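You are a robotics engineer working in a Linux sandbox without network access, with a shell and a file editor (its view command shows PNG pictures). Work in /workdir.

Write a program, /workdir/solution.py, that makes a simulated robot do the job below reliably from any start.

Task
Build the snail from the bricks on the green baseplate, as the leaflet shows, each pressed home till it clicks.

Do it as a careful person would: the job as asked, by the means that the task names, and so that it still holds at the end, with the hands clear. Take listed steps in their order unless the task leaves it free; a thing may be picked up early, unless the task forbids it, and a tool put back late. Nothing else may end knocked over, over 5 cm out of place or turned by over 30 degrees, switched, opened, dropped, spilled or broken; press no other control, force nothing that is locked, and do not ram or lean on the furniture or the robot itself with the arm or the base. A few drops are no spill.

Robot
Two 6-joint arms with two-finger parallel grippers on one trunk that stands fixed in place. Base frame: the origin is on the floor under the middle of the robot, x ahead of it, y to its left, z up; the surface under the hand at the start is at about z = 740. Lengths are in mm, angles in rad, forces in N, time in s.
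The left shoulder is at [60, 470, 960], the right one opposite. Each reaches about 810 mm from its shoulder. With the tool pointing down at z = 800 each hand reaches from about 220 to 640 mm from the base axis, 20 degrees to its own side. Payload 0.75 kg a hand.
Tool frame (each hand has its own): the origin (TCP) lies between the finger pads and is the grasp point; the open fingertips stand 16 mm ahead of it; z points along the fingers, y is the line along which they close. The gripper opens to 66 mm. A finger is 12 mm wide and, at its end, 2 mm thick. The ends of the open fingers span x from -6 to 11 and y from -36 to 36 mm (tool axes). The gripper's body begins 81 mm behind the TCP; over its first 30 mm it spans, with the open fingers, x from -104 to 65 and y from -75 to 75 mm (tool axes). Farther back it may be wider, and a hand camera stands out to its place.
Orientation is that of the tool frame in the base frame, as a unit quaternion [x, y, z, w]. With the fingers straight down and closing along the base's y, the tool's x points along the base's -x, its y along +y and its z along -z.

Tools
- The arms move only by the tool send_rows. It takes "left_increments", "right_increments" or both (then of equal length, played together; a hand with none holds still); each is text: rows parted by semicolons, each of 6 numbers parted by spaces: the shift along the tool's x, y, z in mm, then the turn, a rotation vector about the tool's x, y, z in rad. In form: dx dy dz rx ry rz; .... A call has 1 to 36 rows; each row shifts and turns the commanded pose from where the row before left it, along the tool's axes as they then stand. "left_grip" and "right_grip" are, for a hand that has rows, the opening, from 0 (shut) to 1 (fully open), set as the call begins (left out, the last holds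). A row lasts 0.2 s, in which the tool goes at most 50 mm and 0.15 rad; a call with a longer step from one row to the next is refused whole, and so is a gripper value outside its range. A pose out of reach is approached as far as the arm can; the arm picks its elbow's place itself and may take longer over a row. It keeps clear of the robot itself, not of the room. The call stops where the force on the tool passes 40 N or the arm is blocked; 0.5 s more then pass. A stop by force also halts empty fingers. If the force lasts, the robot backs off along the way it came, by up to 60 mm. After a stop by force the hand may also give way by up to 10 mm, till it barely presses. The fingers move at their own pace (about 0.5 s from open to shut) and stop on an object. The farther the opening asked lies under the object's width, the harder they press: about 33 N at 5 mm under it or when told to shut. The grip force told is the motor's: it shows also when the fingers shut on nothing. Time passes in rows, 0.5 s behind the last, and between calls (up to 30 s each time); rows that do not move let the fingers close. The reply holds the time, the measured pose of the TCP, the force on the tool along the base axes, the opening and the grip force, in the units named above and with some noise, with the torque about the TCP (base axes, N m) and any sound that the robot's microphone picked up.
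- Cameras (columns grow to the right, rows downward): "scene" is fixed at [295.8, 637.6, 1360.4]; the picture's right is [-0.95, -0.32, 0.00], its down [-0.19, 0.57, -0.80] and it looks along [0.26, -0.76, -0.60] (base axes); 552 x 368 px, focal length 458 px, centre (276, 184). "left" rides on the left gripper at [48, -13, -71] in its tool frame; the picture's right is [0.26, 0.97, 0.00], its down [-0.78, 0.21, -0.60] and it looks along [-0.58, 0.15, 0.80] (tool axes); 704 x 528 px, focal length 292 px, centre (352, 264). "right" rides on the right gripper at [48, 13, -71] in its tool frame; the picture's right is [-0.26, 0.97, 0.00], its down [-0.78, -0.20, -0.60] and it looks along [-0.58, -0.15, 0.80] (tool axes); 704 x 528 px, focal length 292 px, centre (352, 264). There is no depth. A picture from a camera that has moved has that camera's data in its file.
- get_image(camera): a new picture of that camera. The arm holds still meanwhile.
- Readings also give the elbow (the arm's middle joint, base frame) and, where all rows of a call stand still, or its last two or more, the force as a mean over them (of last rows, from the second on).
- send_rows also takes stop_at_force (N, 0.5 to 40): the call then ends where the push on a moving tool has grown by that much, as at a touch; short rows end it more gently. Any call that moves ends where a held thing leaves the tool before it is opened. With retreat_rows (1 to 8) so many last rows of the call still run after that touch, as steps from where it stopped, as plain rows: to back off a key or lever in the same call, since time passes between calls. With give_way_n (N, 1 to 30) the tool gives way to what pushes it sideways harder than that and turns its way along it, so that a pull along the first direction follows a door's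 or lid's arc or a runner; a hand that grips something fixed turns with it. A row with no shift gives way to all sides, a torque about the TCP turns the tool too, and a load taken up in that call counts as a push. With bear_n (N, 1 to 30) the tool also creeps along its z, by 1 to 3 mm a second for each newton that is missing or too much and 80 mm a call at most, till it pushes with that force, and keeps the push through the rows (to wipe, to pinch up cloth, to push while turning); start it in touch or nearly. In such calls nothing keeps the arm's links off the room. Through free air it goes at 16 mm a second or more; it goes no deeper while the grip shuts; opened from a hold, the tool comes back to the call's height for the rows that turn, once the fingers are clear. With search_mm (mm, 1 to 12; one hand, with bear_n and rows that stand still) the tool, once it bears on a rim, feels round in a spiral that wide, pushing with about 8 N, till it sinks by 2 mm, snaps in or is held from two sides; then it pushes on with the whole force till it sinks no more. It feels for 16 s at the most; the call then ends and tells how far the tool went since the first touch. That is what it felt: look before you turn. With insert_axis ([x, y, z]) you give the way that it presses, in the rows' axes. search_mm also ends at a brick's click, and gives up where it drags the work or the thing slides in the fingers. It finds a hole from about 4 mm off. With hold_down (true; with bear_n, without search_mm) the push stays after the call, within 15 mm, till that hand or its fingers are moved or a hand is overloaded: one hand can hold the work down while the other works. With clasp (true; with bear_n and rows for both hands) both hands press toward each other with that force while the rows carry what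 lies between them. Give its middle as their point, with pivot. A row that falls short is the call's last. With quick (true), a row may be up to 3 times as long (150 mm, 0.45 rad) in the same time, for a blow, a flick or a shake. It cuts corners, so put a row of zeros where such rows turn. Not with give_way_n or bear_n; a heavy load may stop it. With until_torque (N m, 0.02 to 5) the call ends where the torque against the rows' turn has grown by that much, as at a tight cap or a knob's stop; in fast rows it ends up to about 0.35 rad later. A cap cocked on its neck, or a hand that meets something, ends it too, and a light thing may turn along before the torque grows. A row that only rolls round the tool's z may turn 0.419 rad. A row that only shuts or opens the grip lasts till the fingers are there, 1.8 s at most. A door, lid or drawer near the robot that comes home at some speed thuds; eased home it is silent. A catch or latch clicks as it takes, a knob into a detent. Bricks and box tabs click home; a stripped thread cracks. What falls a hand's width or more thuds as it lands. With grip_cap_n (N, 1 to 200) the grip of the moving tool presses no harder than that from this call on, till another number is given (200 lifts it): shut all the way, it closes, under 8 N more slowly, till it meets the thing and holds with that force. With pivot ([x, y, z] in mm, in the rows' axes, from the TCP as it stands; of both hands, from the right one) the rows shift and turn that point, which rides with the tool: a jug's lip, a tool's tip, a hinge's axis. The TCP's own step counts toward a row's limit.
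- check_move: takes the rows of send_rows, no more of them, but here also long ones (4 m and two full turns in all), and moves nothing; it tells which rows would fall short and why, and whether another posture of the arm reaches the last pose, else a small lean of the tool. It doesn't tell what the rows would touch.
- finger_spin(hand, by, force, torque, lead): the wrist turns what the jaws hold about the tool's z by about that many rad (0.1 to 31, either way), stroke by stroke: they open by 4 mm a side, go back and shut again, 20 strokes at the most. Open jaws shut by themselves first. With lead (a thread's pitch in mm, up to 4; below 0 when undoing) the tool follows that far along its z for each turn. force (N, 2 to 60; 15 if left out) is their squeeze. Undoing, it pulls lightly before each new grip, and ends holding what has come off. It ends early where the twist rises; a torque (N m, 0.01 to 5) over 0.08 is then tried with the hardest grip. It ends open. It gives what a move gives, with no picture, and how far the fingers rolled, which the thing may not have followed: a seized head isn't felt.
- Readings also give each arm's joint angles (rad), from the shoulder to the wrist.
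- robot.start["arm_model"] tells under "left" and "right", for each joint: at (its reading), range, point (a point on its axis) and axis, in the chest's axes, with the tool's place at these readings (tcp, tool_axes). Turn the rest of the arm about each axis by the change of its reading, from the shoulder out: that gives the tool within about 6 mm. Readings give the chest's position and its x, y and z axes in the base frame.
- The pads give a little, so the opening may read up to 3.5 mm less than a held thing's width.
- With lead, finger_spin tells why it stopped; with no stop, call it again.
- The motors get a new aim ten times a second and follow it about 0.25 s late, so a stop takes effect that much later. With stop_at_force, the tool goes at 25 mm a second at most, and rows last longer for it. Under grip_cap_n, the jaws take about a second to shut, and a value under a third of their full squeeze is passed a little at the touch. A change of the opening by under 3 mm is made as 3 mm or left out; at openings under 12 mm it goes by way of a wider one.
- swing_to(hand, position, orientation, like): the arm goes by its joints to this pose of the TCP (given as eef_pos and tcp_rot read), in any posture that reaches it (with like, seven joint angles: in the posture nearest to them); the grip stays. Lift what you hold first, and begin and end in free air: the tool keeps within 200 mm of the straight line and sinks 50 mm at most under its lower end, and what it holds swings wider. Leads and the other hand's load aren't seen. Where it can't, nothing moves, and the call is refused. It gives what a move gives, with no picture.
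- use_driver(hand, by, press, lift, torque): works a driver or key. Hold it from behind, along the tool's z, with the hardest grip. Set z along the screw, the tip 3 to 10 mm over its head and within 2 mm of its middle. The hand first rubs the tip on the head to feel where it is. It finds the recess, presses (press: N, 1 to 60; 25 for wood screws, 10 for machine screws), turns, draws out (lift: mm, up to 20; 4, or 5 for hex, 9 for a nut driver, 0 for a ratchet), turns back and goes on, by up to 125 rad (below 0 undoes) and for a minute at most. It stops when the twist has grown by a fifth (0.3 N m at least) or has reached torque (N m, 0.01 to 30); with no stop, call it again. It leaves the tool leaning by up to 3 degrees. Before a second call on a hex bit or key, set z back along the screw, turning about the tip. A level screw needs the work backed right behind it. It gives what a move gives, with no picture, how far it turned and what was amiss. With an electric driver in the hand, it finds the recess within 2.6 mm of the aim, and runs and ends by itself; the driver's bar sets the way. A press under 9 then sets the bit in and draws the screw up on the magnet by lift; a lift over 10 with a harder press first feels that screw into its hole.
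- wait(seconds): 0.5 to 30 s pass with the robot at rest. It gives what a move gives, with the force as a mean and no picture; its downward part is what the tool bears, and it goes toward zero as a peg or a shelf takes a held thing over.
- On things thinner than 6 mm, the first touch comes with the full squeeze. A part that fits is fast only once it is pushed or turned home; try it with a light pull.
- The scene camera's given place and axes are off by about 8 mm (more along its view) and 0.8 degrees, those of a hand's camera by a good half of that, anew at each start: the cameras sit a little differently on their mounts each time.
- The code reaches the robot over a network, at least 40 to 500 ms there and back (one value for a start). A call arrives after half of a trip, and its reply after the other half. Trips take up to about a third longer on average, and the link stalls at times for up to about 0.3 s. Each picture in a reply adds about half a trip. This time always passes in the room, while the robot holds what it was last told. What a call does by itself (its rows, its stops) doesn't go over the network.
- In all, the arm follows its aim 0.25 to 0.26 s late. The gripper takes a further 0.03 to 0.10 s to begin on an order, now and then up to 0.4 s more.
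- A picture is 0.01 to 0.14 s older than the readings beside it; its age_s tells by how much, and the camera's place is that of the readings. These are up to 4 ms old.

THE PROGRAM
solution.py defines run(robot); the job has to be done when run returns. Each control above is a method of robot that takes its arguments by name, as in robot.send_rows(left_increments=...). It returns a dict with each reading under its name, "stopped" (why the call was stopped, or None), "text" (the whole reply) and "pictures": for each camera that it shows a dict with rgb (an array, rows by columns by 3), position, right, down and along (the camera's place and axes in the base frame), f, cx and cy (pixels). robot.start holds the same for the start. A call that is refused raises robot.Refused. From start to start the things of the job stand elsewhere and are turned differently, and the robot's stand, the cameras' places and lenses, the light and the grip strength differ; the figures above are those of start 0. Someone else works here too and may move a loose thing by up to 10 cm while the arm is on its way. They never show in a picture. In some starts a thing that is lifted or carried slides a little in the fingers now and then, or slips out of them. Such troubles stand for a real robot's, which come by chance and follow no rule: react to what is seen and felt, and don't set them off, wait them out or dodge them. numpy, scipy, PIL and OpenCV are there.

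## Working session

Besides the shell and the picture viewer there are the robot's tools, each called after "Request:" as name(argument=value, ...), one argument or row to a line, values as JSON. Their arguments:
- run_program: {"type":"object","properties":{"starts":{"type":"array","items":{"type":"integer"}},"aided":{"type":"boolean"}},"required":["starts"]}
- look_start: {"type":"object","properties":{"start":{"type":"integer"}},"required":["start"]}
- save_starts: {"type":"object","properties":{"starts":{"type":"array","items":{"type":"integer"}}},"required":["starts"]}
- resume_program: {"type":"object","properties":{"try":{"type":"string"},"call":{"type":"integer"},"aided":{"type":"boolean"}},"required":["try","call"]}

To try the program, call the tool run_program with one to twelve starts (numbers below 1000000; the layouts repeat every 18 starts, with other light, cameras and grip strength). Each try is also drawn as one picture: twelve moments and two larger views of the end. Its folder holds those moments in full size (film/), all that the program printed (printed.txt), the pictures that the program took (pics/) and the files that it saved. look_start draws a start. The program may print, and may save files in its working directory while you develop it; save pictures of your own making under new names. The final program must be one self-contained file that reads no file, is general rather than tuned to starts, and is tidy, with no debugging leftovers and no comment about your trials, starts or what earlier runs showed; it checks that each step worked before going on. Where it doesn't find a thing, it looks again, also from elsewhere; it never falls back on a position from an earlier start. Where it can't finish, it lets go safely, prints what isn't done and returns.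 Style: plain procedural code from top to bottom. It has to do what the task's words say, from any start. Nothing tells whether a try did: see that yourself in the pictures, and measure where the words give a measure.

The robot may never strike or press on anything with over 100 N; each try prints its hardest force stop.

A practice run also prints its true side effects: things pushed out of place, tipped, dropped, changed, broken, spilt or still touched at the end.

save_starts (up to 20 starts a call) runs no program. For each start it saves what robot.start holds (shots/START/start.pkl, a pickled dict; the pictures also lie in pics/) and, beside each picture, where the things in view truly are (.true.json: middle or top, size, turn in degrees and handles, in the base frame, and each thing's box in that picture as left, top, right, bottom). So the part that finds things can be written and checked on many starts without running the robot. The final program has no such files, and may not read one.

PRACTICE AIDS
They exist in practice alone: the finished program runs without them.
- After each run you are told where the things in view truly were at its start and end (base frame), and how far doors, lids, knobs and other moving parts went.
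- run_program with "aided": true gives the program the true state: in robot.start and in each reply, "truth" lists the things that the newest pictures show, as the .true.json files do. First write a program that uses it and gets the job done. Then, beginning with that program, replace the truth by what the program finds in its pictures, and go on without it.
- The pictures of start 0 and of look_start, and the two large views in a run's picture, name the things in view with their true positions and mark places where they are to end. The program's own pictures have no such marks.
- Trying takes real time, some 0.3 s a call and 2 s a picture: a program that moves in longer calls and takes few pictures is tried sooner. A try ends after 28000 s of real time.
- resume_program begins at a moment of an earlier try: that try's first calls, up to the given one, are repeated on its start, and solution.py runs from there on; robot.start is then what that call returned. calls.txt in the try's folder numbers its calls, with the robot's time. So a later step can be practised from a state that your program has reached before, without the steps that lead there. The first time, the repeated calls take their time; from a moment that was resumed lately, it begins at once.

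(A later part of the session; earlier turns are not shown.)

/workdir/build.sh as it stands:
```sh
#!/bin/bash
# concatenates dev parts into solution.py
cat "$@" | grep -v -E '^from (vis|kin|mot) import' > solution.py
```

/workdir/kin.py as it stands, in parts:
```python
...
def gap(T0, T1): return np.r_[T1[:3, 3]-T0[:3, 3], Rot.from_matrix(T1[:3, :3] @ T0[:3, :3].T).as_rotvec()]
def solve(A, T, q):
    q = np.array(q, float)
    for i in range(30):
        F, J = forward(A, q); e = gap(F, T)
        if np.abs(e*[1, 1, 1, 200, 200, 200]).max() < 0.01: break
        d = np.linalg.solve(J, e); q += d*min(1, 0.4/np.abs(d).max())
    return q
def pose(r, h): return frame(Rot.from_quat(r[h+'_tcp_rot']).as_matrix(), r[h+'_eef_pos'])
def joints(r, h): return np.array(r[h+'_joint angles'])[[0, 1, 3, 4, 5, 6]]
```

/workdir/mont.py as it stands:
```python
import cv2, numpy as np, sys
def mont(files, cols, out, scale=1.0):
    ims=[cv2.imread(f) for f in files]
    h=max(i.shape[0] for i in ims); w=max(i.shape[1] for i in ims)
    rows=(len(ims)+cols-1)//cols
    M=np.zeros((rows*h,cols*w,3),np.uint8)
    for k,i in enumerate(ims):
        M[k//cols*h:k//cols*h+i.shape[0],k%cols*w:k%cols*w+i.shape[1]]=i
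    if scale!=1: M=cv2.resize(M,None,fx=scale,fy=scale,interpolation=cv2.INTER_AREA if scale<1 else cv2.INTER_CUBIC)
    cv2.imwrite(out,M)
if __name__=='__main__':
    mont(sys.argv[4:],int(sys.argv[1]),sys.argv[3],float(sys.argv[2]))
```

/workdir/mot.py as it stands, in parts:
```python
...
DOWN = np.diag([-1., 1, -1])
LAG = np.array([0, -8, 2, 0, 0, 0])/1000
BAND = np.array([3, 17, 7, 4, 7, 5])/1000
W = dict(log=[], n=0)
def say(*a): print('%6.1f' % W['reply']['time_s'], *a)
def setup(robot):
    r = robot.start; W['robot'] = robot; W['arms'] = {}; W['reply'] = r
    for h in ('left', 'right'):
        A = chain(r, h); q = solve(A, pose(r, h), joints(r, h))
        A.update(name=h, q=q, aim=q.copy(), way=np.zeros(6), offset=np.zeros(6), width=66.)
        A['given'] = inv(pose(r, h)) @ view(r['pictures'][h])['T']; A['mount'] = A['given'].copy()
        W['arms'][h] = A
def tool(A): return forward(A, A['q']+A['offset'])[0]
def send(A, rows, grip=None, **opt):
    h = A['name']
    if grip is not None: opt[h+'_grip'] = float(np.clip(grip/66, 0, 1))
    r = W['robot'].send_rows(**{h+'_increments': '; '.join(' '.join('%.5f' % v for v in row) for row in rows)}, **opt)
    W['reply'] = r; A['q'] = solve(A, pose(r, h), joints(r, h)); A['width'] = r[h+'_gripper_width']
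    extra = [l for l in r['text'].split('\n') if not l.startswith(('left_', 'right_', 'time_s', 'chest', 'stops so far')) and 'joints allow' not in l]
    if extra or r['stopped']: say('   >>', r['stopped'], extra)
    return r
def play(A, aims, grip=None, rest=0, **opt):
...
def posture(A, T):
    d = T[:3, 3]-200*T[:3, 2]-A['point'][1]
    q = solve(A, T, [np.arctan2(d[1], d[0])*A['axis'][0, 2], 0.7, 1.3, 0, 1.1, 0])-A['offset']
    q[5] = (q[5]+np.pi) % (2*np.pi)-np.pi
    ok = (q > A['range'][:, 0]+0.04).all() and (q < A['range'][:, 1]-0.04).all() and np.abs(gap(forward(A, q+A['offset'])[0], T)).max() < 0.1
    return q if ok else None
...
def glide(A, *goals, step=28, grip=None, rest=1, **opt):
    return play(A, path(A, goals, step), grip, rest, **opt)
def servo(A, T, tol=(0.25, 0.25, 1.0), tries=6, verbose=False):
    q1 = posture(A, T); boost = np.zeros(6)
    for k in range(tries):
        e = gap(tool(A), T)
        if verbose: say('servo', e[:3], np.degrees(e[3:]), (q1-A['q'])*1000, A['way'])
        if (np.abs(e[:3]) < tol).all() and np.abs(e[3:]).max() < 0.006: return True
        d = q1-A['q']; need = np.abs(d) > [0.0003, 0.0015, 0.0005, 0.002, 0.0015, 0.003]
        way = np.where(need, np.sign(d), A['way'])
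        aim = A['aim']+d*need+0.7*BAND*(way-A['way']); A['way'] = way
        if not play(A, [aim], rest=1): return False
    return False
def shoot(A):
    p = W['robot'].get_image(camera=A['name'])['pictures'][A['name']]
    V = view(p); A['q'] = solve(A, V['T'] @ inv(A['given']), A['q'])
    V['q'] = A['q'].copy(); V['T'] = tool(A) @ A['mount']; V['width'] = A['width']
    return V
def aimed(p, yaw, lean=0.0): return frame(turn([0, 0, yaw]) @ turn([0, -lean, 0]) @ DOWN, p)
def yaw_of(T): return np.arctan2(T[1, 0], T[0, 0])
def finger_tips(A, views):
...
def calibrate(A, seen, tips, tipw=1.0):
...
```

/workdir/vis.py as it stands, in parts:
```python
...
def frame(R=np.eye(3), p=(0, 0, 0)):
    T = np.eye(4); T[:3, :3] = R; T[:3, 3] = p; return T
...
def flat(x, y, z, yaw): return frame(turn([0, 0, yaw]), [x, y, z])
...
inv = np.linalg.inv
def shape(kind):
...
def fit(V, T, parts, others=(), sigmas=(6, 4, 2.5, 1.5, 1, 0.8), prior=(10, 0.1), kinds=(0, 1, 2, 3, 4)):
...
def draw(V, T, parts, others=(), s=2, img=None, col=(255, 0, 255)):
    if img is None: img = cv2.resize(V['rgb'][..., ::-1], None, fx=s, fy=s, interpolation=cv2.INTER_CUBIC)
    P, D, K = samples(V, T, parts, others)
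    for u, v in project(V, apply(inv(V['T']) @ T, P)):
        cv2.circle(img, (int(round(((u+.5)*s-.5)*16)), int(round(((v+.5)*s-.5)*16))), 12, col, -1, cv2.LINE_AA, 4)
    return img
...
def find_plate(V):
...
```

View /workdir/v/tips.png

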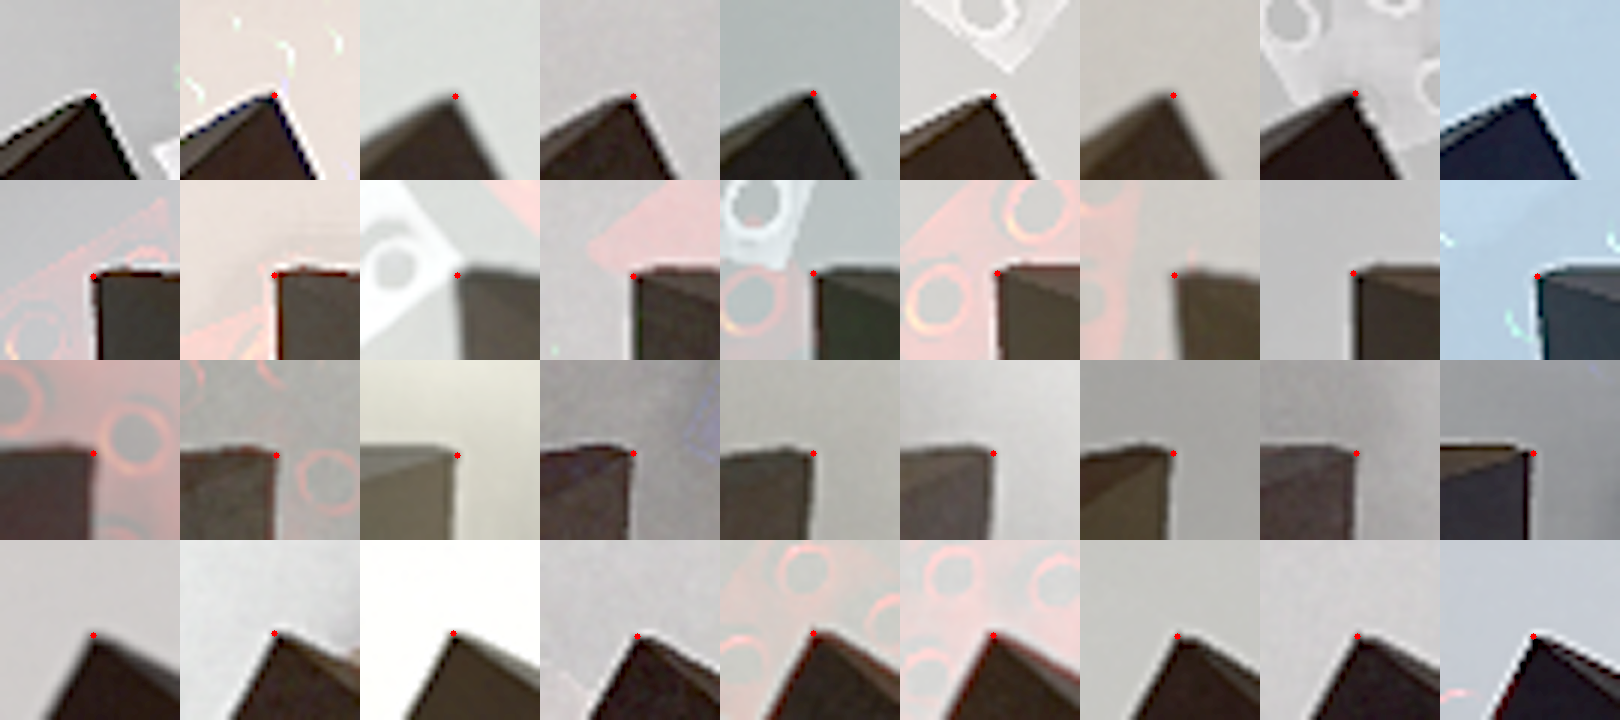

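```bash
cd /workdir && python - <<'E'
s=open('mot.py').read()
a=s.index('def servo'); b=s.index('def shoot')
s=s[:a]+'''def settle(A, T, tol=(0.3, 0.3, 1.0), tries=4, verbose=False):
    q1 = posture(A, T); down = T.copy(); down[2, 3] -= 5
    way = np.ones(6); way[[1, 4]] = np.sign(posture(A, down)-q1)[[1, 4]]; way[2] = 1
    for k in range(tries):
        aim = q1+LAG+BAND*way+A['trim']; back = aim-way*(2.2*BAND+0.004)
        A['way'] = way.copy()
        if not play(A, [back, back, back+0.5*(aim-back), back+0.8*(aim-back), aim], rest=1): return False
        e = gap(tool(A), T)
        if verbose: say('settle', e[:3], np.degrees(e[3:]), (q1-A['q'])*1000, A['trim']*1000)
        A['trim'] += q1-A['q']
        if (np.abs(e[:3]) < tol).all() and np.abs(e[3:]).max() < 0.006: return True
    return False
'''+s[b:]
s=s.replace("offset=np.zeros(6),","offset=np.zeros(6), trim=np.zeros(6),")
open('mot.py','w').write(s)
E
cat > e5.py <<'E'
import pickle
I4 = np.eye(4)
def snap(name, V, items):
    img = None
    for T, parts, others in items: img = draw(V, T, parts, others, img=img)
    cv2.imwrite('d_%03d_%s.jpg' % (W['n'], name), img); W['n'] += 1
def show(T): return np.r_[T[:3, 3], Rot.from_matrix(T[:3, :3]).as_euler('xyz', degrees=True)]
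def see_plate(V, T, parts, others=()):
    T, _ = fit(V, T, parts, others, sigmas=(5, 4, 3), prior=(5, .01))
    return fit(V, T, parts, others, sigmas=(2.5, 1.5, 1, 0.8), prior=(50, .3))
def run(robot):
    np.set_printoptions(precision=2, suppress=True, linewidth=200)
    setup(robot); A = W['arms']['right']; truth = robot.start['truth']
    glide(W['arms']['left'], aimed([300, 400, 950], 0))
    parts = [(shape('base'), I4)]; seen = []; views = []
    def look():
        V = shoot(A); views.append(V); T = find_plate(V)
        if T is None: say('no plate'); return
        T, d = fit(V, T, parts, sigmas=(2.5, 1.5, 1, .8), prior=(50, .3))
        if seen and np.cos(yaw_of(T)-yaw_of(seen[0][0]['T'] @ seen[0][1])) < 0: T = T @ flat(0, 0, 0, np.pi)
        if not seen and np.sin(yaw_of(T)) < 0: T = T @ flat(0, 0, 0, np.pi)
        say('plate', show(T), d['conf'].mean())
        seen.append((V, inv(V['T']) @ T, (d['J'].T*d['conf']) @ d['J']))
    for y in (-470, -380, -290):
        glide(A, aimed([450, y, 920], np.pi/2-0.26, -0.15)); look()
    tips = finger_tips(A, views)
    P = seen[-1][0]['T'] @ seen[-1][1]
    for yaw in (-0.8, 0.6, 1.6, 2.8):
        glide(A, aimed([P[0, 3]-10*np.cos(yaw), P[1, 3]-10*np.sin(yaw), 850], yaw)); look()
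    calibrate(A, seen, tips, 0.01)
    P = calibrate(A, seen, tips)
    jobs = [('yellow two-by-four brick', 'yellow', '2x4', (610, -422), -32, 0, (0, 0), dict(bear_n=10)),
            ('red two-by-three brick', 'red', '2x3', (501, -395), -40, 1, (0, 0.8), dict(bear_n=10)),
            ('yellow two-by-two brick', 'yellow', '2x2', (354, -172), 48, 0, (1.5, 0), dict(bear_n=10))]
    for name, col, kind, near, x, layer, off, opt in jobs:
        t = min([t for t in truth if t['name'] == name], key=lambda t: np.hypot(*(np.array(t['centre'][:2])-near)))
        S = shape(kind); B = flat(*t['centre'][:2], 740, np.radians(t['yaw']))
        yaw = min([yaw_of(B)+k*np.pi for k in range(-2, 3)], key=lambda y: abs(y-0.7)); B = flat(*B[:3, 3], yaw)
        up = tool(A); up[2, 3] = max(up[2, 3], 850)
        glide(A, up, aimed(B[:3, 3]+[0, 0, 110], yaw), aimed(B[:3, 3]+[0, 0, 60], yaw), grip=66)
        V = shoot(A); B, d = fit(V, B, [(S, I4)], sigmas=(8, 6, 4, 2.5, 1.5, 1, .8), prior=(5, .01)); say('brick', show(B), t['centre'], t['yaw'], d['conf'].mean())
        snap('brick', V, [(B, [(S, I4)], ())])
        G_ = aimed(B[:3, 3]+[0, 0, 23], yaw_of(B))
        glide(A, G_, step=12, grip=52); say('at grasp', gap(tool(A), G_))
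        settle(A, G_, tol=(.7, .7, 1), verbose=True)
        before = inv(tool(A)) @ B
        play(A, [], grip=0, rest=4); say('width', A['width'], W['reply']['right_grasp_force'], gap(tool(A), G_))
        L = flat(x, 0, 6.4+19.2*layer, 0); H = before.copy(); H[1, 3] = 0
        goal = lambda dz: P @ flat(off[0], off[1], dz, 0) @ L @ inv(H)
        up = tool(A); up[2, 3] += 100
        glide(A, up, goal(80), goal(30))
        for dz in (30, 7, 7):
            if dz < 30:
                glide(A, goal(dz+3), step=8)
                settle(A, goal(dz), verbose=True)
            V = shoot(A); Bh = V['T'] @ inv(A['mount']) @ H
            P, d = see_plate(V, P, parts, [(S, Bh)])
            Bh, e = fit(V, Bh, [(S, I4)], sigmas=(5, 4, 2.5, 1.5, 1, .8), prior=(3, .05)); H = inv(tool(A)) @ Bh
            say('plate', show(P), 'hand', show(inv(frame(DOWN)) @ H), 'rel', show(inv(P @ L) @ Bh), d['conf'].mean(), e['conf'].mean())
            snap('hover', V, [(P, parts, [(S, Bh)]), (Bh, [(S, I4)], ())])
        settle(A, goal(7), verbose=True)
        for n in (4, 10, 20, 30):
            r = send(A, [np.zeros(6)]*8, bear_n=n, insert_axis=list(-tool(A)[2, :3]))
            A['aim'] = A['q'].copy(); A['way'][:] = 0
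            say('bear', n, 'by reading', show(inv(P @ L) @ tool(A) @ H), r['right_wrist_force'], A['width'])
            V = shoot(A); Bh = V['T'] @ inv(A['mount']) @ H
            P2, d = see_plate(V, P, parts, [(S, Bh)])
            Bh, e = fit(V, Bh, [(S, I4)], sigmas=(5, 4, 2.5, 1.5, 1, .8), prior=(3, .05))
            say('plate', show(P2), 'hand', show(inv(frame(DOWN)) @ inv(tool(A)) @ Bh), 'rel', show(inv(P2 @ L) @ Bh))
            snap('press', V, [(P2, parts, [(S, Bh)]), (Bh, [(S, I4)], ())])
        play(A, [], grip=45, rest=3)
        up = tool(A); up[2, 3] += 50; glide(A, up, step=12); say('up', gap(tool(A), up))
        V = shoot(A); P, d = see_plate(V, P, parts, [(S, P @ L)])
        Bh, e = fit(V, P @ L, [(S, I4)], sigmas=(5, 4, 2.5, 1.5, 1, .8), prior=(3, .05)); say('result', show(inv(P @ L) @ Bh), show(P))
        parts.append((S, L))
E
./build.sh vis.py kin.py mot.py e5.py; python -c "import solution"
```

```text
(no output)
```

Request:
run_program(
  starts=[1],
  aided=true,
)

```text
start 1: the program crashed; ended at 218 s after 98 calls; force stops 3, the hardest at 48 N; side effects: snail is still touched; snail does not stay where it was left; picture: runs/008_start1/film.png
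truly, at the start (base frame, mm): green base plate middle [467.0, -149.0, 745.0], turned 89.0 degrees; yellow two-by-two sloped brick middle [342.0, -320.0, 752.0], turned -16.0 degrees; yellow two-by-four brick middle [430.0, 50.0, 752.0], turned -180.0 degrees; yellow two-by-four brick middle [610.0, -422.0, 752.0], turned 105.0 degrees; red two-by-three brick middle [513.0, 121.0, 752.0], turned -82.0 degrees; red two-by-three brick middle [501.0, -395.0, 752.0], turned 80.0 degrees; yellow two-by-two brick middle [354.0, -172.0, 752.0], turned -29.0 degrees; red two-by-two brick middle [372.0, 129.0, 752.0], turned -12.0 degrees; white two-by-two brick middle [481.0, -472.0, 752.0], turned -92.0 degrees; blue two-by-two brick middle [371.0, -91.0, 752.0], turned -164.0 degrees; yellow two-by-three brick middle [575.0, -312.0, 752.0], turned 86.0 degrees; red two-by-two sloped brick middle [501.0, 6.0, 752.0], turned 18.0 degrees; blue two-by-two brick middle [388.0, 197.0, 752.0], turned 80.0 degrees; blue two-by-two sloped brick middle [565.0, -191.0, 752.0], turned 34.0 degrees; blue two-by-two building plate middle [347.0, -388.0, 745.0], turned -43.0 degrees; yellow two-by-two building plate middle [564.0, -22.0, 745.0], turned -89.0 degrees
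truly, at the end (base frame, mm): green base plate middle [392.0, -176.0, 765.0], turned -22.0 degrees; yellow two-by-four brick middle [430.0, 50.0, 752.0], turned -180.0 degrees; yellow two-by-four brick middle [661.0, -496.0, 752.0], turned 111.0 degrees; red two-by-three brick middle [513.0, 121.0, 752.0], turned -82.0 degrees; red two-by-three brick middle [450.0, -85.0, 783.0], turned 90.0 degrees; yellow two-by-two brick middle [372.0, -152.0, 752.0], turned -28.0 degrees; red two-by-two brick middle [372.0, 129.0, 752.0], turned -12.0 degrees; white two-by-two brick middle [481.0, -472.0, 752.0], turned -92.0 degrees; blue two-by-two brick middle [371.0, -91.0, 752.0], turned -164.0 degrees; yellow two-by-three brick middle [575.0, -312.0, 752.0], turned 86.0 degrees; red two-by-two sloped brick middle [501.0, 6.0, 752.0], turned 18.0 degrees; blue two-by-two brick middle [388.0, 197.0, 752.0], turned 80.0 degrees; blue two-by-two sloped brick middle [565.0, -191.0, 752.0], turned 34.0 degrees; blue two-by-two building plate middle [347.0, -388.0, 745.0], turned -43.0 degrees; yellow two-by-two building plate middle [564.0, -22.0, 745.0], turned -89.0 degrees; black round brick middle [355.0, -20.0, 752.0], turned -96.0 degrees
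-0.46   90.71]
 197.1 brick [ 354.17 -164.97  742.05    0.03   -0.08  -29.1 ] [354.0, -172.0, 752.0] -29.0 0.40063381380026014
 199.5    >> stopped in row 3 (right hand): the force on the tool passed its limit at 46 N (the readings are from after the stop); the commanded pose is now the measured one ['stopped in row 3 (right hand): the force on the tool passed its limit at 46 N (the readings are from after the stop); the commanded pose is now the measured one']
 199.5 at grasp [  3.81   5.37 -20.25   0.    -0.01   0.01]
 201.8 settle [ -6.48  -0.39 -20.26] [-1.08  1.52  0.11] [  7.58  49.7   -4.04   8.1  -13.69   0.01] [-1.26  3.81 -4.68 -3.72 -0.52 -3.92]
 203.8    >> stopped in row 5 (right hand): the force on the tool passed its limit at 48 N (the readings are from after the stop); the commanded pose is now the measured one ['stopped in row 5 (right hand): the force on the tool passed its limit at 48 N (the readings are from after the stop); the commanded pose is now the measured one']
 205.9 width 30.8 22.5 [ -9.77  -4.97 -20.92  -0.03   0.03  -0.01]
 212.0 plate [ 468.03 -143.21  756.55   -6.35    2.91   90.27] hand [ -8.99   0.57 -42.42  -1.68  -1.86   0.75] rel [ 1.05  3.57 20.49  0.8  -5.94  1.41] 0.14670069457317975 0.32141290386142113
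 217.2 settle [ 6.69 -0.34 28.48] [ 1.23 -1.46 -0.74] [ -7.84 -51.92   2.28  -3.15  17.12   4.17] [  6.32  53.51  -8.72   4.39 -14.21  -3.91]
Traceback (most recent call last):
  File "solution.py", line 378, in run
    settle(A, goal(dz), verbose=True)
    ~~~~~~^^^^^^^^^^^^^^^^^^^^^^^^^^^
  File "solution.py", line 284, in settle
    if not play(A, [back, back, back+0.5*(aim-back), back+0.8*(aim-back), aim], rest=1): return False
           ~~~~^^^^^^^^^^^^^^^^^^^^^^^^^^^^^^^^^^^^^^^^^^^^^^^^^^^^^^^^^^^^^^^^^^^^^^^^
  File "solution.py", line 250, in play
    r = send(A, rows[k:k+36], grip, **opt)
  File "solution.py", line 241, in send
    r = W['robot'].send_rows(**{h+'_increments': '; '.join(' '.join('%.5f' % v for v in row) for row in rows)}, **opt)
Refused: row 1 steps farther than a row can; nothing moved
```

```bash
cd /workdir && cut -c1-260 runs/008_start1/printed.txt | head -90; ls runs/008_start1
```

```text
   8.7 plate [ 441.78 -147.66  731.16    1.79    0.43   93.31] 0.9795729777995916
  11.8 plate [ 449.47 -152.19  733.08    1.56    0.85   93.23] 0.9838996706750026
  15.1 plate [ 456.91 -153.75  733.74    1.17    0.64   93.23] 0.9813593267111853
  22.1 plate [ 464.77 -156.9   739.01    1.18    1.21   93.44] 0.9640264936417892
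  27.1 plate [ 468.94 -156.17  738.46    0.95    1.83   93.46] 0.9641812334573288
  31.2 plate [ 469.59 -152.76  738.69    0.59    1.87   93.44] 0.971354873820382
  35.8 plate [ 466.57 -150.2   739.03    0.26    1.52   93.39] 0.9663013430253374
  35.8 calibrated right cost 5.9 [ 0.    0.28 -0.57  0.6  -1.28  3.77] [ 1.43  3.77 -0.64] [-0.16 -0.26  0.02] tips [-1.19  5.12  2.96  4.94] [ 472.24 -145.91  740.07]
  35.8 calibrated right cost 7.4 [ 0.    0.52 -0.74  0.64 -1.39  3.59] [ 1.14  3.92 -3.64] [-0.11 -0.14  0.08] tips [0.68 0.17 0.21 0.5 ] [ 472.84 -145.12  741.73]
  42.1 brick [ 610.28 -422.7   741.83    0.      0.01  105.  ] [610.0, -422.0, 752.0] 105.0 0.04030869243581679
  44.9 at grasp [ 0.65 -1.28  2.33 -0.01 -0.01  0.01]
  47.1 settle [ 0.83 -4.68  4.17] [-0.85 -0.19  0.05] [ -3.16  -7.39  -0.41 -16.46   5.81   2.71] [0. 0. 0. 0. 0. 0.]
  49.5 settle [1.24 0.8  0.42] [ 0.16 -0.35 -0.12] [ 0.42 -0.6  -0.35  2.49 -5.36  1.54] [ -3.16  -7.39  -0.41 -16.46   5.81   2.71]
  51.7 settle [0.22 0.72 1.76] [-0.01  0.2  -0.11] [ 1.19  0.71 -7.86  0.21 10.62  3.09] [ -2.74  -7.98  -0.75 -13.97   0.45   4.26]
  54.0 settle [-0.76  0.7  -1.52] [ 0.1  -0.03  0.45] [ 0.76 -0.69  6.92  1.85 -6.95 -7.81] [ -1.55  -7.28  -8.62 -13.76  11.07   7.34]
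  56.0 width 0.0 16.4 [-0.16 -0.   -0.1  -0.   -0.    0.01]
  60.9 plate [ 472.38 -145.27  742.08   -0.19    0.34   89.49] hand [  0.25  -3.03 -21.49  -0.89   0.71   0.69] rel [-0.8  -2.22 33.28 -0.78  0.43  0.39] 0.9386324804361756 0.5794443904108677
  66.1 settle [-2.13  1.27 -3.68] [ 0.16  0.59 -0.12] [ 1.23  7.92 -1.15  9.69 -0.04 -1.71] [ -0.78  -7.97  -1.7  -11.91   4.12  -0.46]
  68.3 settle [ 0.27  0.18 -0.65] [0.01 0.1  0.04] [-0.48  2.95 -3.25  1.38  1.56 -1.96] [ 0.45 -0.05 -2.85 -2.22  4.08 -2.17]
  68.3 plate [ 472.62 -145.33  742.09   -0.22    0.31   89.47] hand [  2.24   0.99 -18.74   0.91   0.91   0.13] rel [ 3.25  5.4  10.48  1.62  0.22 -0.59] 0.9158952479612419 0.5543886294070639
  73.0 settle [1.   0.02 0.03] [-0.21 -0.19  0.05] [ 0.87  2.01 -4.11 -6.06  1.48  3.32] [-0.03  2.89 -6.11 -0.84  5.64 -4.13]
  75.3 settle [-0.35 -0.5   1.87] [ 0.18 -0.11 -0.11] [-1.01 -7.25  7.05  1.83 -3.2  -0.  ] [  0.84   4.91 -10.22  -6.9    7.12  -0.81]
  77.6 settle [-0.37 -0.3  -1.18] [0.01 0.21 0.05] [-0.98  2.51 -0.36  2.79  0.7  -3.34] [-0.17 -2.34 -3.17 -5.07  3.92 -0.82]
  79.9 settle [-0.28  1.11  0.34] [ 0.11  0.14 -0.36] [ 1.03  1.11 -3.58  3.34  3.44  5.42] [-1.15  0.17 -3.53 -2.28  4.62 -4.16]
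  79.9 plate [ 472.4  -145.16  741.89   -0.22    0.25   89.44] hand [  6.73  -2.44 -22.18   1.65   0.86   1.46] rel [ 4.86 -3.02  3.51  0.56  0.18  1.63] 0.9141846716913539 0.5295120339249109
  83.1 settle [0.24 0.22 2.26] [ 0.1  -0.46  0.49] [ 1.3  -7.74  6.47 -3.82 -6.38 -5.07] [-0.12  1.27 -7.11  1.06  8.06  1.26]
  85.3 settle [-0.47  0.41 -1.82] [-0.14  0.11 -0.16] [ 1.62  4.74 -2.13 -1.24  0.39  5.07] [ 1.18 -6.47 -0.64 -2.76  1.68 -3.81]
  87.7 settle [ 0.13 -0.6  -0.23] [-0.22  0.19  0.01] [-0.61  2.5  -4.16 -1.56  6.56  0.09] [ 2.8  -1.73 -2.77 -4.    2.07  1.26]
  90.0 settle [-0.35 -0.5   0.1 ] [-0.05  0.03 -0.32] [-0.15 -1.27  2.08 -0.78  0.22  5.85] [ 2.19  0.77 -6.93 -5.55  8.63  1.35]
  92.7 bear 4 by reading [ 0.89 -0.66 -5.3  -0.28 -0.13  0.3 ] [-0.9, -1.4, 12.0] 0.0
  92.7 plate [ 473.76 -144.2   741.81   -0.19    0.38   89.47] hand [  8.25  -0.58 -18.21   1.92   2.5   -0.4 ] rel [ 3.22  3.23 -1.23 -0.14  1.31 -1.7 ]
  96.4 bear 10 by reading [ 1.02 -0.69 -5.27 -0.36 -0.22  0.3 ] [-1.2, -1.5, 12.7] 0.0
  96.4 plate [ 473.81 -144.07  741.83   -0.19    0.37   89.48] hand [  9.49  -1.63 -19.96   1.99   2.77   1.14] rel [ 4.47  2.09 -2.89 -0.15  1.62 -0.19]
 100.0 bear 20 by reading [ 3.98 -4.55 -4.82 -1.31 -0.89  0.23] [-5.6, -4.5, 23.2] 0.0
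 100.0 plate [ 474.67 -142.35  744.98    0.75   -0.92   90.68] hand [  9.09   0.96 -20.08   1.56   0.32   1.99] rel [ 5.27  2.71 -5.55 -2.47 -0.19 -0.48]
 103.8 bear 30 by reading [ 7.79 -9.96 -4.72 -2.68 -1.96  0.25] [-7.5, -7.0, 35.2] 0.0
 103.8 plate [ 472.46 -142.78  741.47   -1.68    2.36   89.63] hand [  9.2    0.23 -19.14   2.28   1.1    0.72] rel [ 9.08 -6.47 -2.04 -0.68 -3.77 -0.88]
 106.1    >> stopped in row 2 (right hand): the force on the tool passed its limit at 44 N (the readings are from after the stop); the commanded pose is now the measured one ['stopped in row 2 (right hand): the force on the tool passed its limit at 44 N (the r
 108.4 up [ 2.59  0.72  0.21  0.   -0.01  0.  ]
 108.4 result [ 4.22 -0.19 -5.44 -2.42 -1.51 -1.87] [ 467.58 -143.58  743.29    0.29   -2.78   90.17]
 113.1 brick [ 507.75 -391.74  742.73    0.06   -0.08   79.87] [501.0, -395.0, 752.0] 80.0 0.9551853836439563
 116.1 at grasp [ 1.8  -1.13 -3.46 -0.01  0.    0.  ]
 118.5 settle [ 1.05 -2.71 -3.11] [-0.13 -0.08  0.29] [-5.18  7.63 -1.62 -3.24 -6.93 -8.14] [ 2.04 -0.5  -4.85 -6.33  8.84  7.2 ]
 120.8 settle [-0.44 -0.89 -0.09] [ 0.05  0.08 -0.28] [-2.24 -0.66  1.72  1.52  0.19  1.62] [-3.14  7.13 -6.47 -9.57  1.92 -0.94]
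 123.1 settle [0.51 0.91 1.72] [-0.44 -0.21  0.62] [  5.4   -3.27  -1.09 -10.89   2.03   1.72] [-5.39  6.47 -4.76 -8.05  2.11  0.68]
 125.4 settle [-0.42  0.28 -0.87] [ 0.45 -0.03 -0.61] [-2.57  0.08  3.63 10.07 -5.46  1.46] [  0.02   3.2   -5.85 -18.94   4.14   2.4 ]
 127.6 width 30.8 23.0 [-0.22  0.18 -0.57  0.01 -0.   -0.01]
 131.7 plate [ 467.9  -143.82  745.25    1.53   -2.09   90.14] hand [ -1.45   0.52 -23.67  -0.02  -0.18  -0.4 ] rel [ 0.04  5.8  30.12 -1.23 -0.34  0.05] 0.6403621826246941 0.9273229083137577
 137.0 settle [-0.65  1.08  0.05] [0.16 0.32 0.21] [ 0.38  2.12 -4.1   6.05  5.26 -6.16] [-2.56  3.28 -2.21 -8.87 -1.32  3.86]
 139.3 settle [-0.55  0.38 -1.04] [0.09 0.07 0.21] [ 0.47  1.33  1.51  2.3  -2.48 -4.41] [-2.18  5.4  -6.32 -2.82  3.94 -2.3 ]
 141.5 settle [-1.05  0.5   1.26] [ 0.    0.16 -0.19] [ 1.35 -2.69  0.39  1.78  4.44  4.03] [-1.7   6.73 -4.81 -0.52  1.46 -6.71]
 143.8 settle [0.74 0.5  1.09] [ 0.02 -0.33  0.04] [ 1.14 -2.26  0.04 -3.19 -2.84  1.84] [-0.35  4.04 -4.42  1.25  5.91 -2.68]
 143.8 plate [ 467.97 -141.84  744.7     0.87   -0.74   89.88] hand [ -1.45   0.57 -23.6    0.06  -0.22  -0.48] rel [-2.08  2.49  5.54  1.01 -1.23  0.04] 0.6771988494732682 0.9206823896450792
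 148.6 settle [ 0.28 -0.06 -1.25] [-0.13 -0.1   0.14] [ 0.76  2.7  -0.43 -3.34 -2.43 -0.1 ] [ 0.78  1.78 -4.38 -1.94  3.07 -0.85]
 150.8 settle [ 0.63 -0.59  0.07] [ 0.26  0.15 -0.03] [-3.72  0.14 -0.49  5.85 -0.04 -6.17] [ 1.54  4.47 -4.81 -5.27  0.65 -0.95]
 153.1 settle [-0.51  0.05  0.47] [ 0.03 -0.09 -0.18] [ 0.85 -3.05  4.06 -0.53 -2.69  4.29] [-2.18  4.62 -5.3   0.58  0.6  -7.12]
 155.4 settle [0.59 0.54 1.57] [ 0.11 -0.02  0.14] [-0.33 -1.09 -3.92  1.5   3.77 -3.49] [-1.33  1.56 -1.24  0.05 -2.09 -2.83]
 155.4 plate [ 468.22 -136.37  742.04   -0.19    0.3    89.25] hand [ -1.53   0.65 -23.52   0.26  -0.12  -0.43] rel [-5.35  1.32  7.41  1.14 -0.8   0.52] 0.9405712742998251 0.9127616995195609
 158.9 settle [ 0.28 -1.17 -2.63] [-0.3   0.32 -0.07] [-1.82  7.79 -4.94 -1.05  4.68 -0.05] [-1.66  0.47 -5.16  1.55  1.69 -6.32]
 161.2 settle [-1.04  1.26 -0.68] [-0.04  0.09 -0.24] [ 3.13  1.95 -1.15  0.32  0.95  7.08] [ -3.49   8.26 -10.11   0.49   6.37  -6.37]
 163.4 settle [ 0.09 -0.25  0.57] [ 0.12 -0.4   0.17] [ 0.44 -5.51  8.44 -2.8  -9.87 -1.08] [ -0.36  10.21 -11.26   0.82   7.32   0.71]
 165.8 settle [ 0.89 -0.56  0.94] [-0.05 -0.08  0.17] [-1.34 -0.89 -1.86 -1.73  2.03 -3.54] [ 0.08  4.7  -2.82 -1.99 -2.55 -0.37]
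 168.5 bear 4 by reading [  0.82   2.02 -14.82   0.08  -0.03  -0.2 ] [-0.4, -0.8, 5.5] 30.8
 168.5 plate [ 467.93 -136.17  742.09   -0.18    0.28   89.26] hand [ -1.56   0.56 -23.51   0.04  -0.01  -0.31] rel [  2.25   2.49 -14.73  -0.26   0.18  -0.07]
 172.3 bear 10 by reading [  1.79   1.37 -15.    -0.08  -0.2   -0.2 ] [-2.9, -2.6, 12.0] 30.8
 172.3 plate [ 468.82 -135.48  742.08   -0.18    0.27   89.28] hand [ -1.69   0.64 -23.46   0.19   0.35  -0.25] rel [  2.26   2.51 -14.74  -0.34   0.35  -0.03]
 176.0 bear 20 by reading [  4.63  -2.54 -15.6   -1.1   -0.97  -0.2 ] [-3.5, -3.6, 23.8] 30.8
 176.0 plate [ 472.33 -133.09  741.86   -0.16    0.29   89.35] hand [ -1.78   0.76 -23.15   0.93   0.95  -0.17] rel [  2.51   2.28 -14.92  -0.63   0.18  -0.04]
 179.9 bear 30 by reading [  8.17  -7.65 -29.22  -2.29  -1.9   -0.11] [-3.6, -3.8, 25.1] 31.2
 179.9 plate [ 466.34 -132.74  743.21   -0.1     0.66   89.75] hand [ -0.07   0.58 -17.81  -1.22  -2.9   -1.9 ] rel [  7.11  -8.32 -24.89  -4.    -5.05  -1.91]
 189.7 up [11.06  8.07 37.04  0.04 -0.05 -0.  ]
 189.7 result [ 3.13  2.24 -1.63  7.93  2.07 -1.06] [ 466.33 -139.64  742.84   -5.7    -0.46   90.71]
 197.1 brick [ 354.17 -164.97  742.05    0.03   -0.08  -29.1 ] [354.0, -172.0, 752.0] -29.0 0.40063381380026014
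 199.5    >> stopped in row 3 (right hand): the force on the tool passed its limit at 46 N (the readings are from after the stop); the commanded pose is now the measured one ['stopped in row 3 (right hand): the force on the tool passed its limit at 46 N (the r
 199.5 at grasp [  3.81   5.37 -20.25   0.    -0.01   0.01]
 201.8 settle [ -6.48  -0.39 -20.26] [-1.08  1.52  0.11] [  7.58  49.7   -4.04   8.1  -13.69   0.01] [-1.26  3.81 -4.68 -3.72 -0.52 -3.92]
 203.8    >> stopped in row 5 (right hand): the force on the tool passed its limit at 48 N (the readings are from after the stop); the commanded pose is now the measured one ['stopped in row 5 (right hand): the force on the tool passed its limit at 48 N (the r
 205.9 width 30.8 22.5 [ -9.77  -4.97 -20.92  -0.03   0.03  -0.01]
 212.0 plate [ 468.03 -143.21  756.55   -6.35    2.91   90.27] hand [ -8.99   0.57 -42.42  -1.68  -1.86   0.75] rel [ 1.05  3.57 20.49  0.8  -5.94  1.41] 0.14670069457317975 0.32141290386142113
 217.2 settle [ 6.69 -0.34 28.48] [ 1.23 -1.46 -0.74] [ -7.84 -51.92   2.28  -3.15  17.12   4.17] [  6.32  53.51  -8.72   4.39 -14.21  -3.91]
Traceback (most recent call last):
  File "solution.py", line 378, in run
    settle(A, goal(dz), verbose=True)
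    ~~~~~~^^^^^^^^^^^^^^^^^^^^^^^^^^^
  File "solution.py", line 284, in settle
    if not play(A, [back, back, back+0.5*(aim-back), back+0.8*(aim-back), aim], rest=1): return False
calls.txt
d_000_brick.jpg
d_001_hover.jpg
d_002_hover.jpg
d_003_hover.jpg
d_004_press.jpg
d_005_press.jpg
d_006_press.jpg
d_007_press.jpg
d_008_brick.jpg
d_009_hover.jpg
d_010_hover.jpg
d_011_hover.jpg
d_012_press.jpg
d_013_press.jpg
d_014_press.jpg
d_015_press.jpg
d_016_brick.jpg
d_017_hover.jpg
film
film.png
pics
printed.txt
solution.py
```

```bash
cd /workdir && python mont.py 3 0.45 v/m.png runs/008_start1/d_00[09]*.jpg runs/008_start1/d_01[1-7]*.jpg; grep -n -i -E "click|sound|heard" runs/008_start1/printed.txt | head; sed -n 70,85p runs/008_start1/calls.txt | cut -c1-200
```

```text
70 153.1 s send_rows
71 155.4 s send_rows
72 156.0 s get_image
73 158.9 s send_rows
74 161.2 s send_rows
75 163.4 s send_rows
76 165.8 s send_rows
77 168.5 s send_rows
78 169.0 s get_image
79 172.3 s send_rows
80 172.9 s get_image
81 176.0 s send_rows
82 176.8 s get_image
83 179.9 s send_rows
84 180.4 s get_image
85 187.4 s send_rows
```

View /workdir/v/m.png

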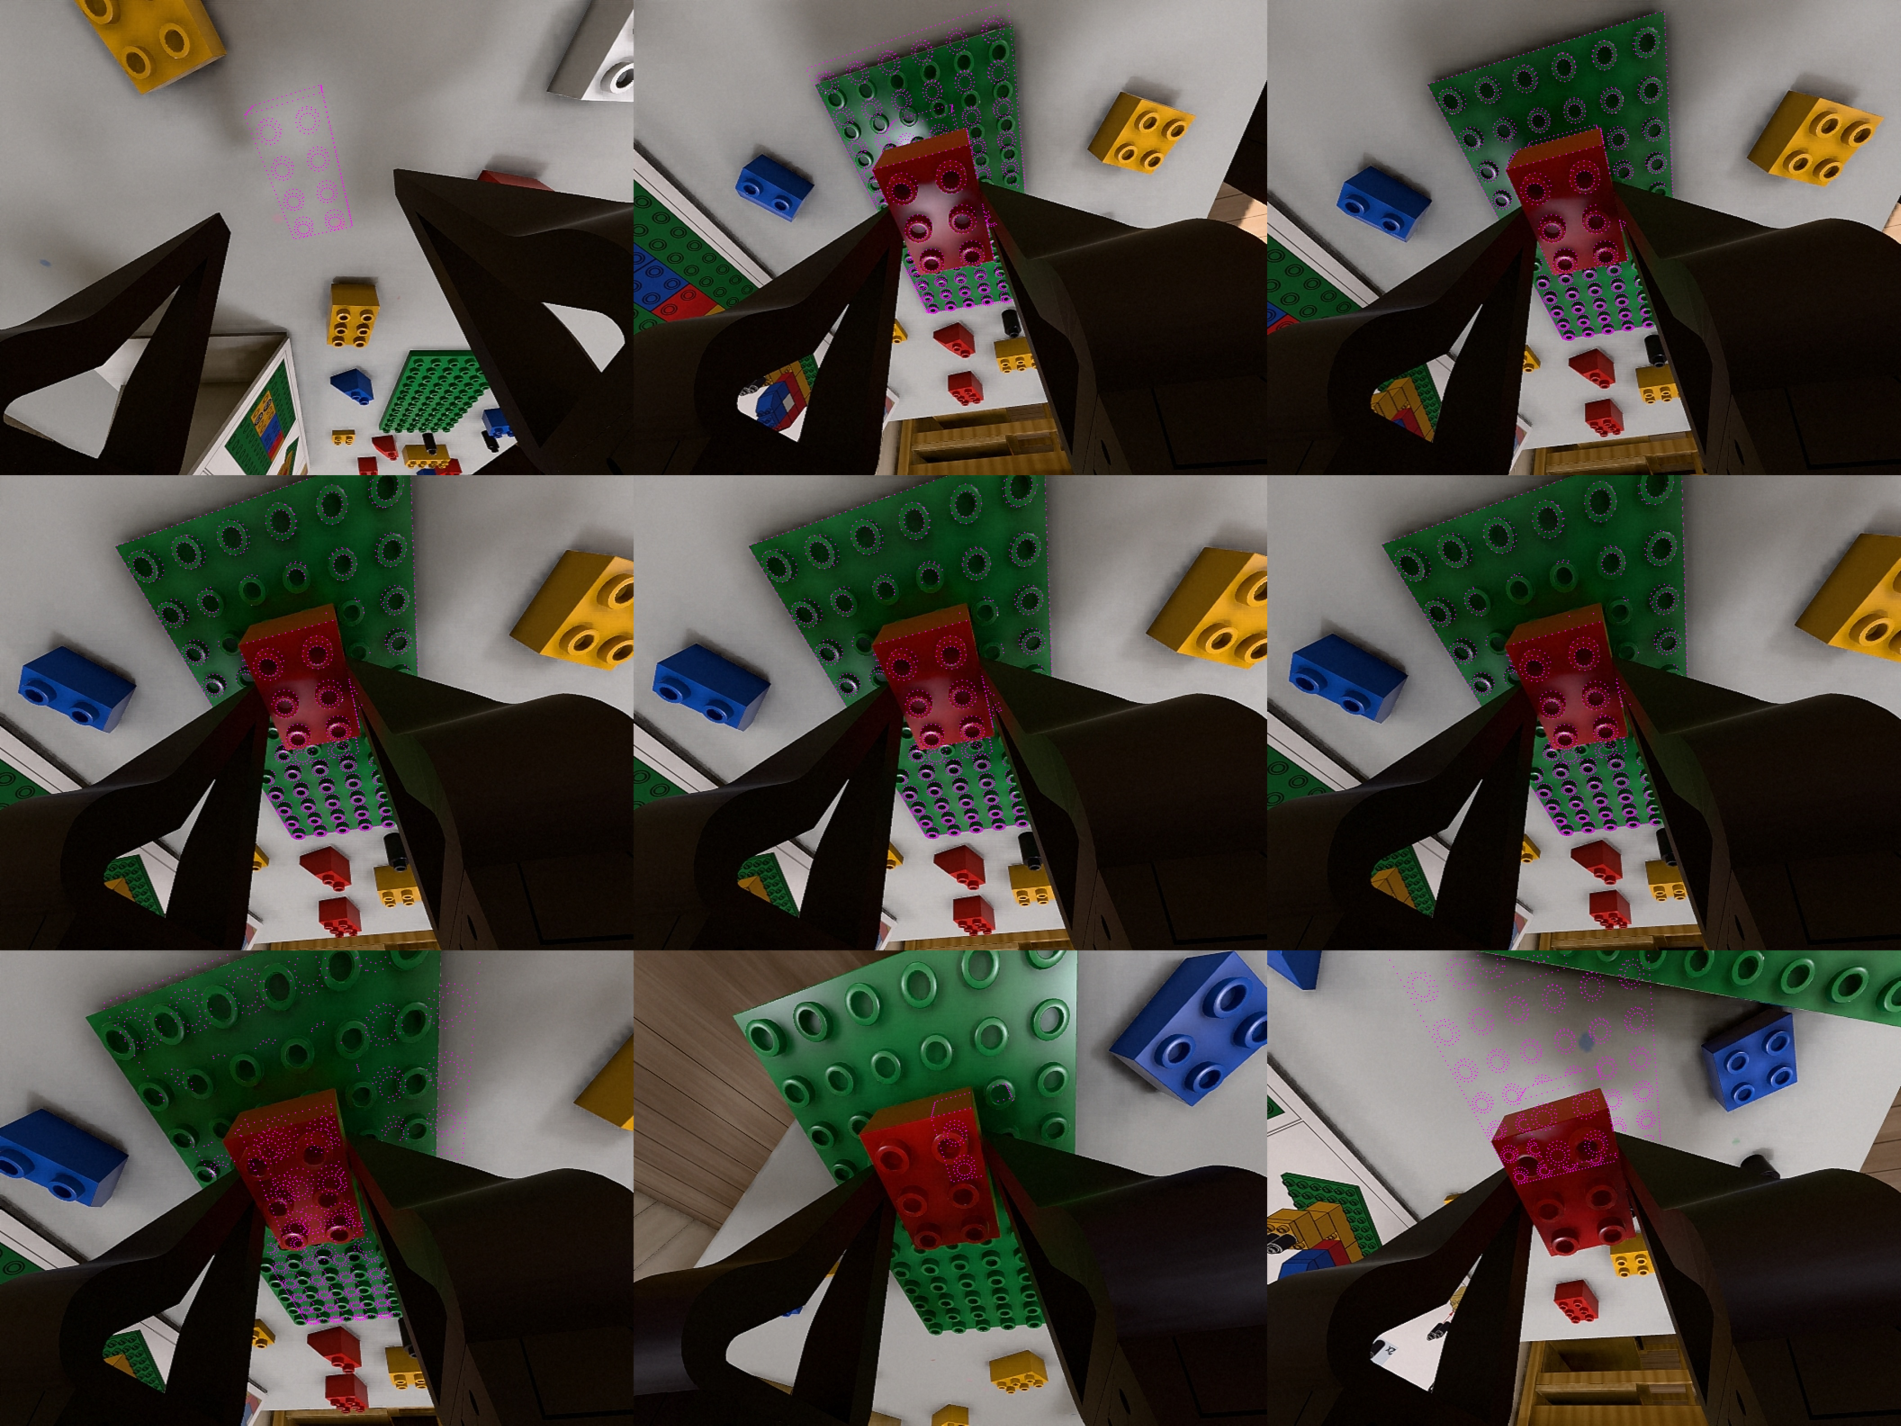

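```bash
cd /workdir && cat > e6.py <<'E'
import pickle
def run(robot):
    np.set_printoptions(precision=1, suppress=True, linewidth=200)
    setup(robot); A = W['arms']['right']; log = []
    T = aimed([470, -150, 830], np.pi/2)
    glide(A, T); q1 = posture(A, T)
    def rec(tag):
        log.append((tag, A['aim'].copy(), A['q'].copy(), W['reply']))
        say(tag, W['reply']['right_eef_pos'], (joints(W['reply'], 'right')-A['aim'])*1000, (A['q']-A['aim'])*1000)
    way = np.ones(6); way[4] = -1
    aim = q1+LAG+BAND*way; back = aim-way*(2.2*BAND+0.004)
    for k in range(5):
        play(A, [back, back, back+0.5*(aim-back), back+0.8*(aim-back), aim], rest=1); rec('same')
    for k in range(4):
        play(A, [back, back]+[back+s*(aim-back) for s in np.linspace(0, 1, 16)], rest=1); rec('slow')
    for s in (0.5, 1, 2, 4, 8, 16):
        r = robot.wait(seconds=s); W['reply'] = r; A['q'] = solve(A, pose(r, 'right'), joints(r, 'right')); rec('wait')
    for k in range(4):
        play(A, [q1+LAG+BAND*way*(-1)**(i//2)*1.8*(1-i/32) for i in range(32)]+[q1+LAG], rest=1); rec('dither')
        play(A, [q1+LAG+BAND*3*np.random.default_rng(k).choice([-1, 1], 6)], rest=2)
    play(A, [back, back]+[back+s*(aim-back) for s in np.linspace(0, 1, 6)], rest=1); rec('slow')
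    for k in range(14):
        play(A, [A['aim']+way*0.001], rest=0); rec('step')
    pickle.dump(log, open('log.pkl', 'wb'))
E
./build.sh vis.py kin.py mot.py e6.py
```

```text
(no output)
```

Request:
run_program(
  starts=[1],
  aided=true,
)

```text
start 1: the program crashed; ended at 103 s after 23 calls; force stops 0; side effects: none; picture: runs/009_start1/film.png
truly, at the start (base frame, mm): green base plate middle [467.0, -149.0, 745.0], turned 89.0 degrees; yellow two-by-two sloped brick middle [342.0, -320.0, 752.0], turned -16.0 degrees; yellow two-by-four brick middle [430.0, 50.0, 752.0], turned -180.0 degrees; yellow two-by-four brick middle [610.0, -422.0, 752.0], turned 105.0 degrees; red two-by-three brick middle [513.0, 121.0, 752.0], turned -82.0 degrees; red two-by-three brick middle [501.0, -395.0, 752.0], turned 80.0 degrees; yellow two-by-two brick middle [354.0, -172.0, 752.0], turned -29.0 degrees; red two-by-two brick middle [372.0, 129.0, 752.0], turned -12.0 degrees; white two-by-two brick middle [481.0, -472.0, 752.0], turned -92.0 degrees; blue two-by-two brick middle [371.0, -91.0, 752.0], turned -164.0 degrees; yellow two-by-three brick middle [575.0, -312.0, 752.0], turned 86.0 degrees; red two-by-two sloped brick middle [501.0, 6.0, 752.0], turned 18.0 degrees; blue two-by-two brick middle [388.0, 197.0, 752.0], turned 80.0 degrees; blue two-by-two sloped brick middle [565.0, -191.0, 752.0], turned 34.0 degrees; blue two-by-two building plate middle [347.0, -388.0, 745.0], turned -43.0 degrees; yellow two-by-two building plate middle [564.0, -22.0, 745.0], turned -89.0 degrees
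truly, at the end (base frame, mm): green base plate middle [467.0, -149.0, 745.0], turned 89.0 degrees; yellow two-by-four brick middle [430.0, 50.0, 752.0], turned -180.0 degrees; yellow two-by-four brick middle [610.0, -422.0, 752.0], turned 105.0 degrees; red two-by-three brick middle [513.0, 121.0, 752.0], turned -82.0 degrees; red two-by-three brick middle [501.0, -395.0, 752.0], turned 80.0 degrees; yellow two-by-two brick middle [354.0, -172.0, 752.0], turned -29.0 degrees; red two-by-two brick middle [372.0, 129.0, 752.0], turned -12.0 degrees; white two-by-two brick middle [481.0, -472.0, 752.0], turned -92.0 degrees; blue two-by-two brick middle [371.0, -91.0, 752.0], turned -164.0 degrees; yellow two-by-three brick middle [575.0, -312.0, 752.0], turned 86.0 degrees; red two-by-two sloped brick middle [501.0, 6.0, 752.0], turned 18.0 degrees; blue two-by-two brick middle [388.0, 197.0, 752.0], turned 80.0 degrees; blue two-by-two sloped brick middle [565.0, -191.0, 752.0], turned 34.0 degrees; yellow two-by-two building plate middle [564.0, -22.0, 745.0], turned -89.0 degrees; black round brick middle [355.0, -20.0, 752.0], turned -96.0 degrees; black round brick middle [440.0, -13.0, 752.0], turned 171.0 degrees
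9 -1.6]
  15.3 same [469.5, -148.6, 830.4] [ -0.4  -6.8 -14.4  -3.4  11.3   1.9] [ -1.   -6.4 -15.3  -2.1  13.   -0.9]
  20.3 slow [470.0, -150.0, 829.1] [-2.4 -6.8 -8.4 -3.4  6.3 -2.1] [-3.  -7.7 -8.2 -4.   4.9 -2.2]
  25.1 slow [470.2, -149.5, 829.4] [-4.4 -8.8 -8.4 -1.4  4.3 -2.1] [-3.3 -7.7 -9.2 -1.6  4.2 -3.4]
  30.0 slow [471.1, -149.4, 829.5] [ -2.4  -4.8 -14.4  -6.4   6.3  -2.1] [ -2.7  -5.5 -13.8  -5.9   6.   -1.2]
  34.9 slow [470.9, -150.1, 828.8] [ -4.4  -4.8 -10.4  -6.4   6.3  -0.1] [ -3.5  -5.2 -11.9  -6.2   5.8  -1.8]
  36.4 wait [470.7, -150.0, 828.5] [ -2.4  -4.8 -10.4  -6.4   6.3  -0.1] [ -3.1  -5.1 -11.   -6.2   4.8  -1.4]
  38.6 wait [470.5, -149.9, 828.0] [ -2.4  -2.8 -10.4  -5.4   6.3  -0.1] [ -3.3  -3.1 -12.9  -4.3   6.9  -2.4]
  41.6 wait [470.3, -149.8, 827.5] [ -2.4  -2.8 -10.4  -5.4   4.3  -0.1] [ -3.   -2.7 -11.8  -4.3   5.5  -2. ]
  46.6 wait [469.9, -149.6, 826.8] [ -2.4  -1.8 -10.4  -5.4   4.3  -0.1] [ -1.3  -1.1 -12.2  -6.7   6.1   0.5]
  55.7 wait [469.5, -149.6, 825.5] [ -0.4   0.2 -10.4  -5.4   4.3  -0.1] [ -1.5   1.2 -12.   -4.8   5.7  -0.4]
  72.7 wait [468.9, -149.7, 824.0] [ -0.4   4.2 -10.4  -5.4   4.3  -0.1] [-0.9  3.  -9.9 -5.   3.8 -1.1]
  80.7 dither [472.1, -150.4, 830.0] [ -2.4  14.2 -12.4  -2.4   6.3  -2.1] [ -2.2  14.2 -13.6  -2.4   7.1  -1.3]
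  90.2 dither [470.6, -151.4, 828.3] [-1.4 10.2 -0.4 -2.4 -4.7  0.9] [-1.2 10.2  0.1 -4.6 -2.7  0.6]
  99.9 dither [471.4, -151.9, 826.9] [-4.4 17.2 -7.4 -1.4  2.3 -2.1] [-3.5 16.3 -6.4 -3.   1.8  0.5]
Traceback (most recent call last):
  File "solution.py", line 342, in run
    play(A, [q1+LAG+BAND*way*(-1)**(i//2)*1.8*(1-i/32) for i in range(32)]+[q1+LAG], rest=1); rec('dither')
    ~~~~^^^^^^^^^^^^^^^^^^^^^^^^^^^^^^^^^^^^^^^^^^^^^^^^^^^^^^^^^^^^^^^^^^^^^^^^^^^^^^^^^^^^
  File "solution.py", line 250, in play
    r = send(A, rows[k:k+36], grip, **opt)
  File "solution.py", line 241, in send
    r = W['robot'].send_rows(**{h+'_increments': '; '.join(' '.join('%.5f' % v for v in row) for row in rows)}, **opt)
Refused: row 1 steps farther than a row can; nothing moved
```

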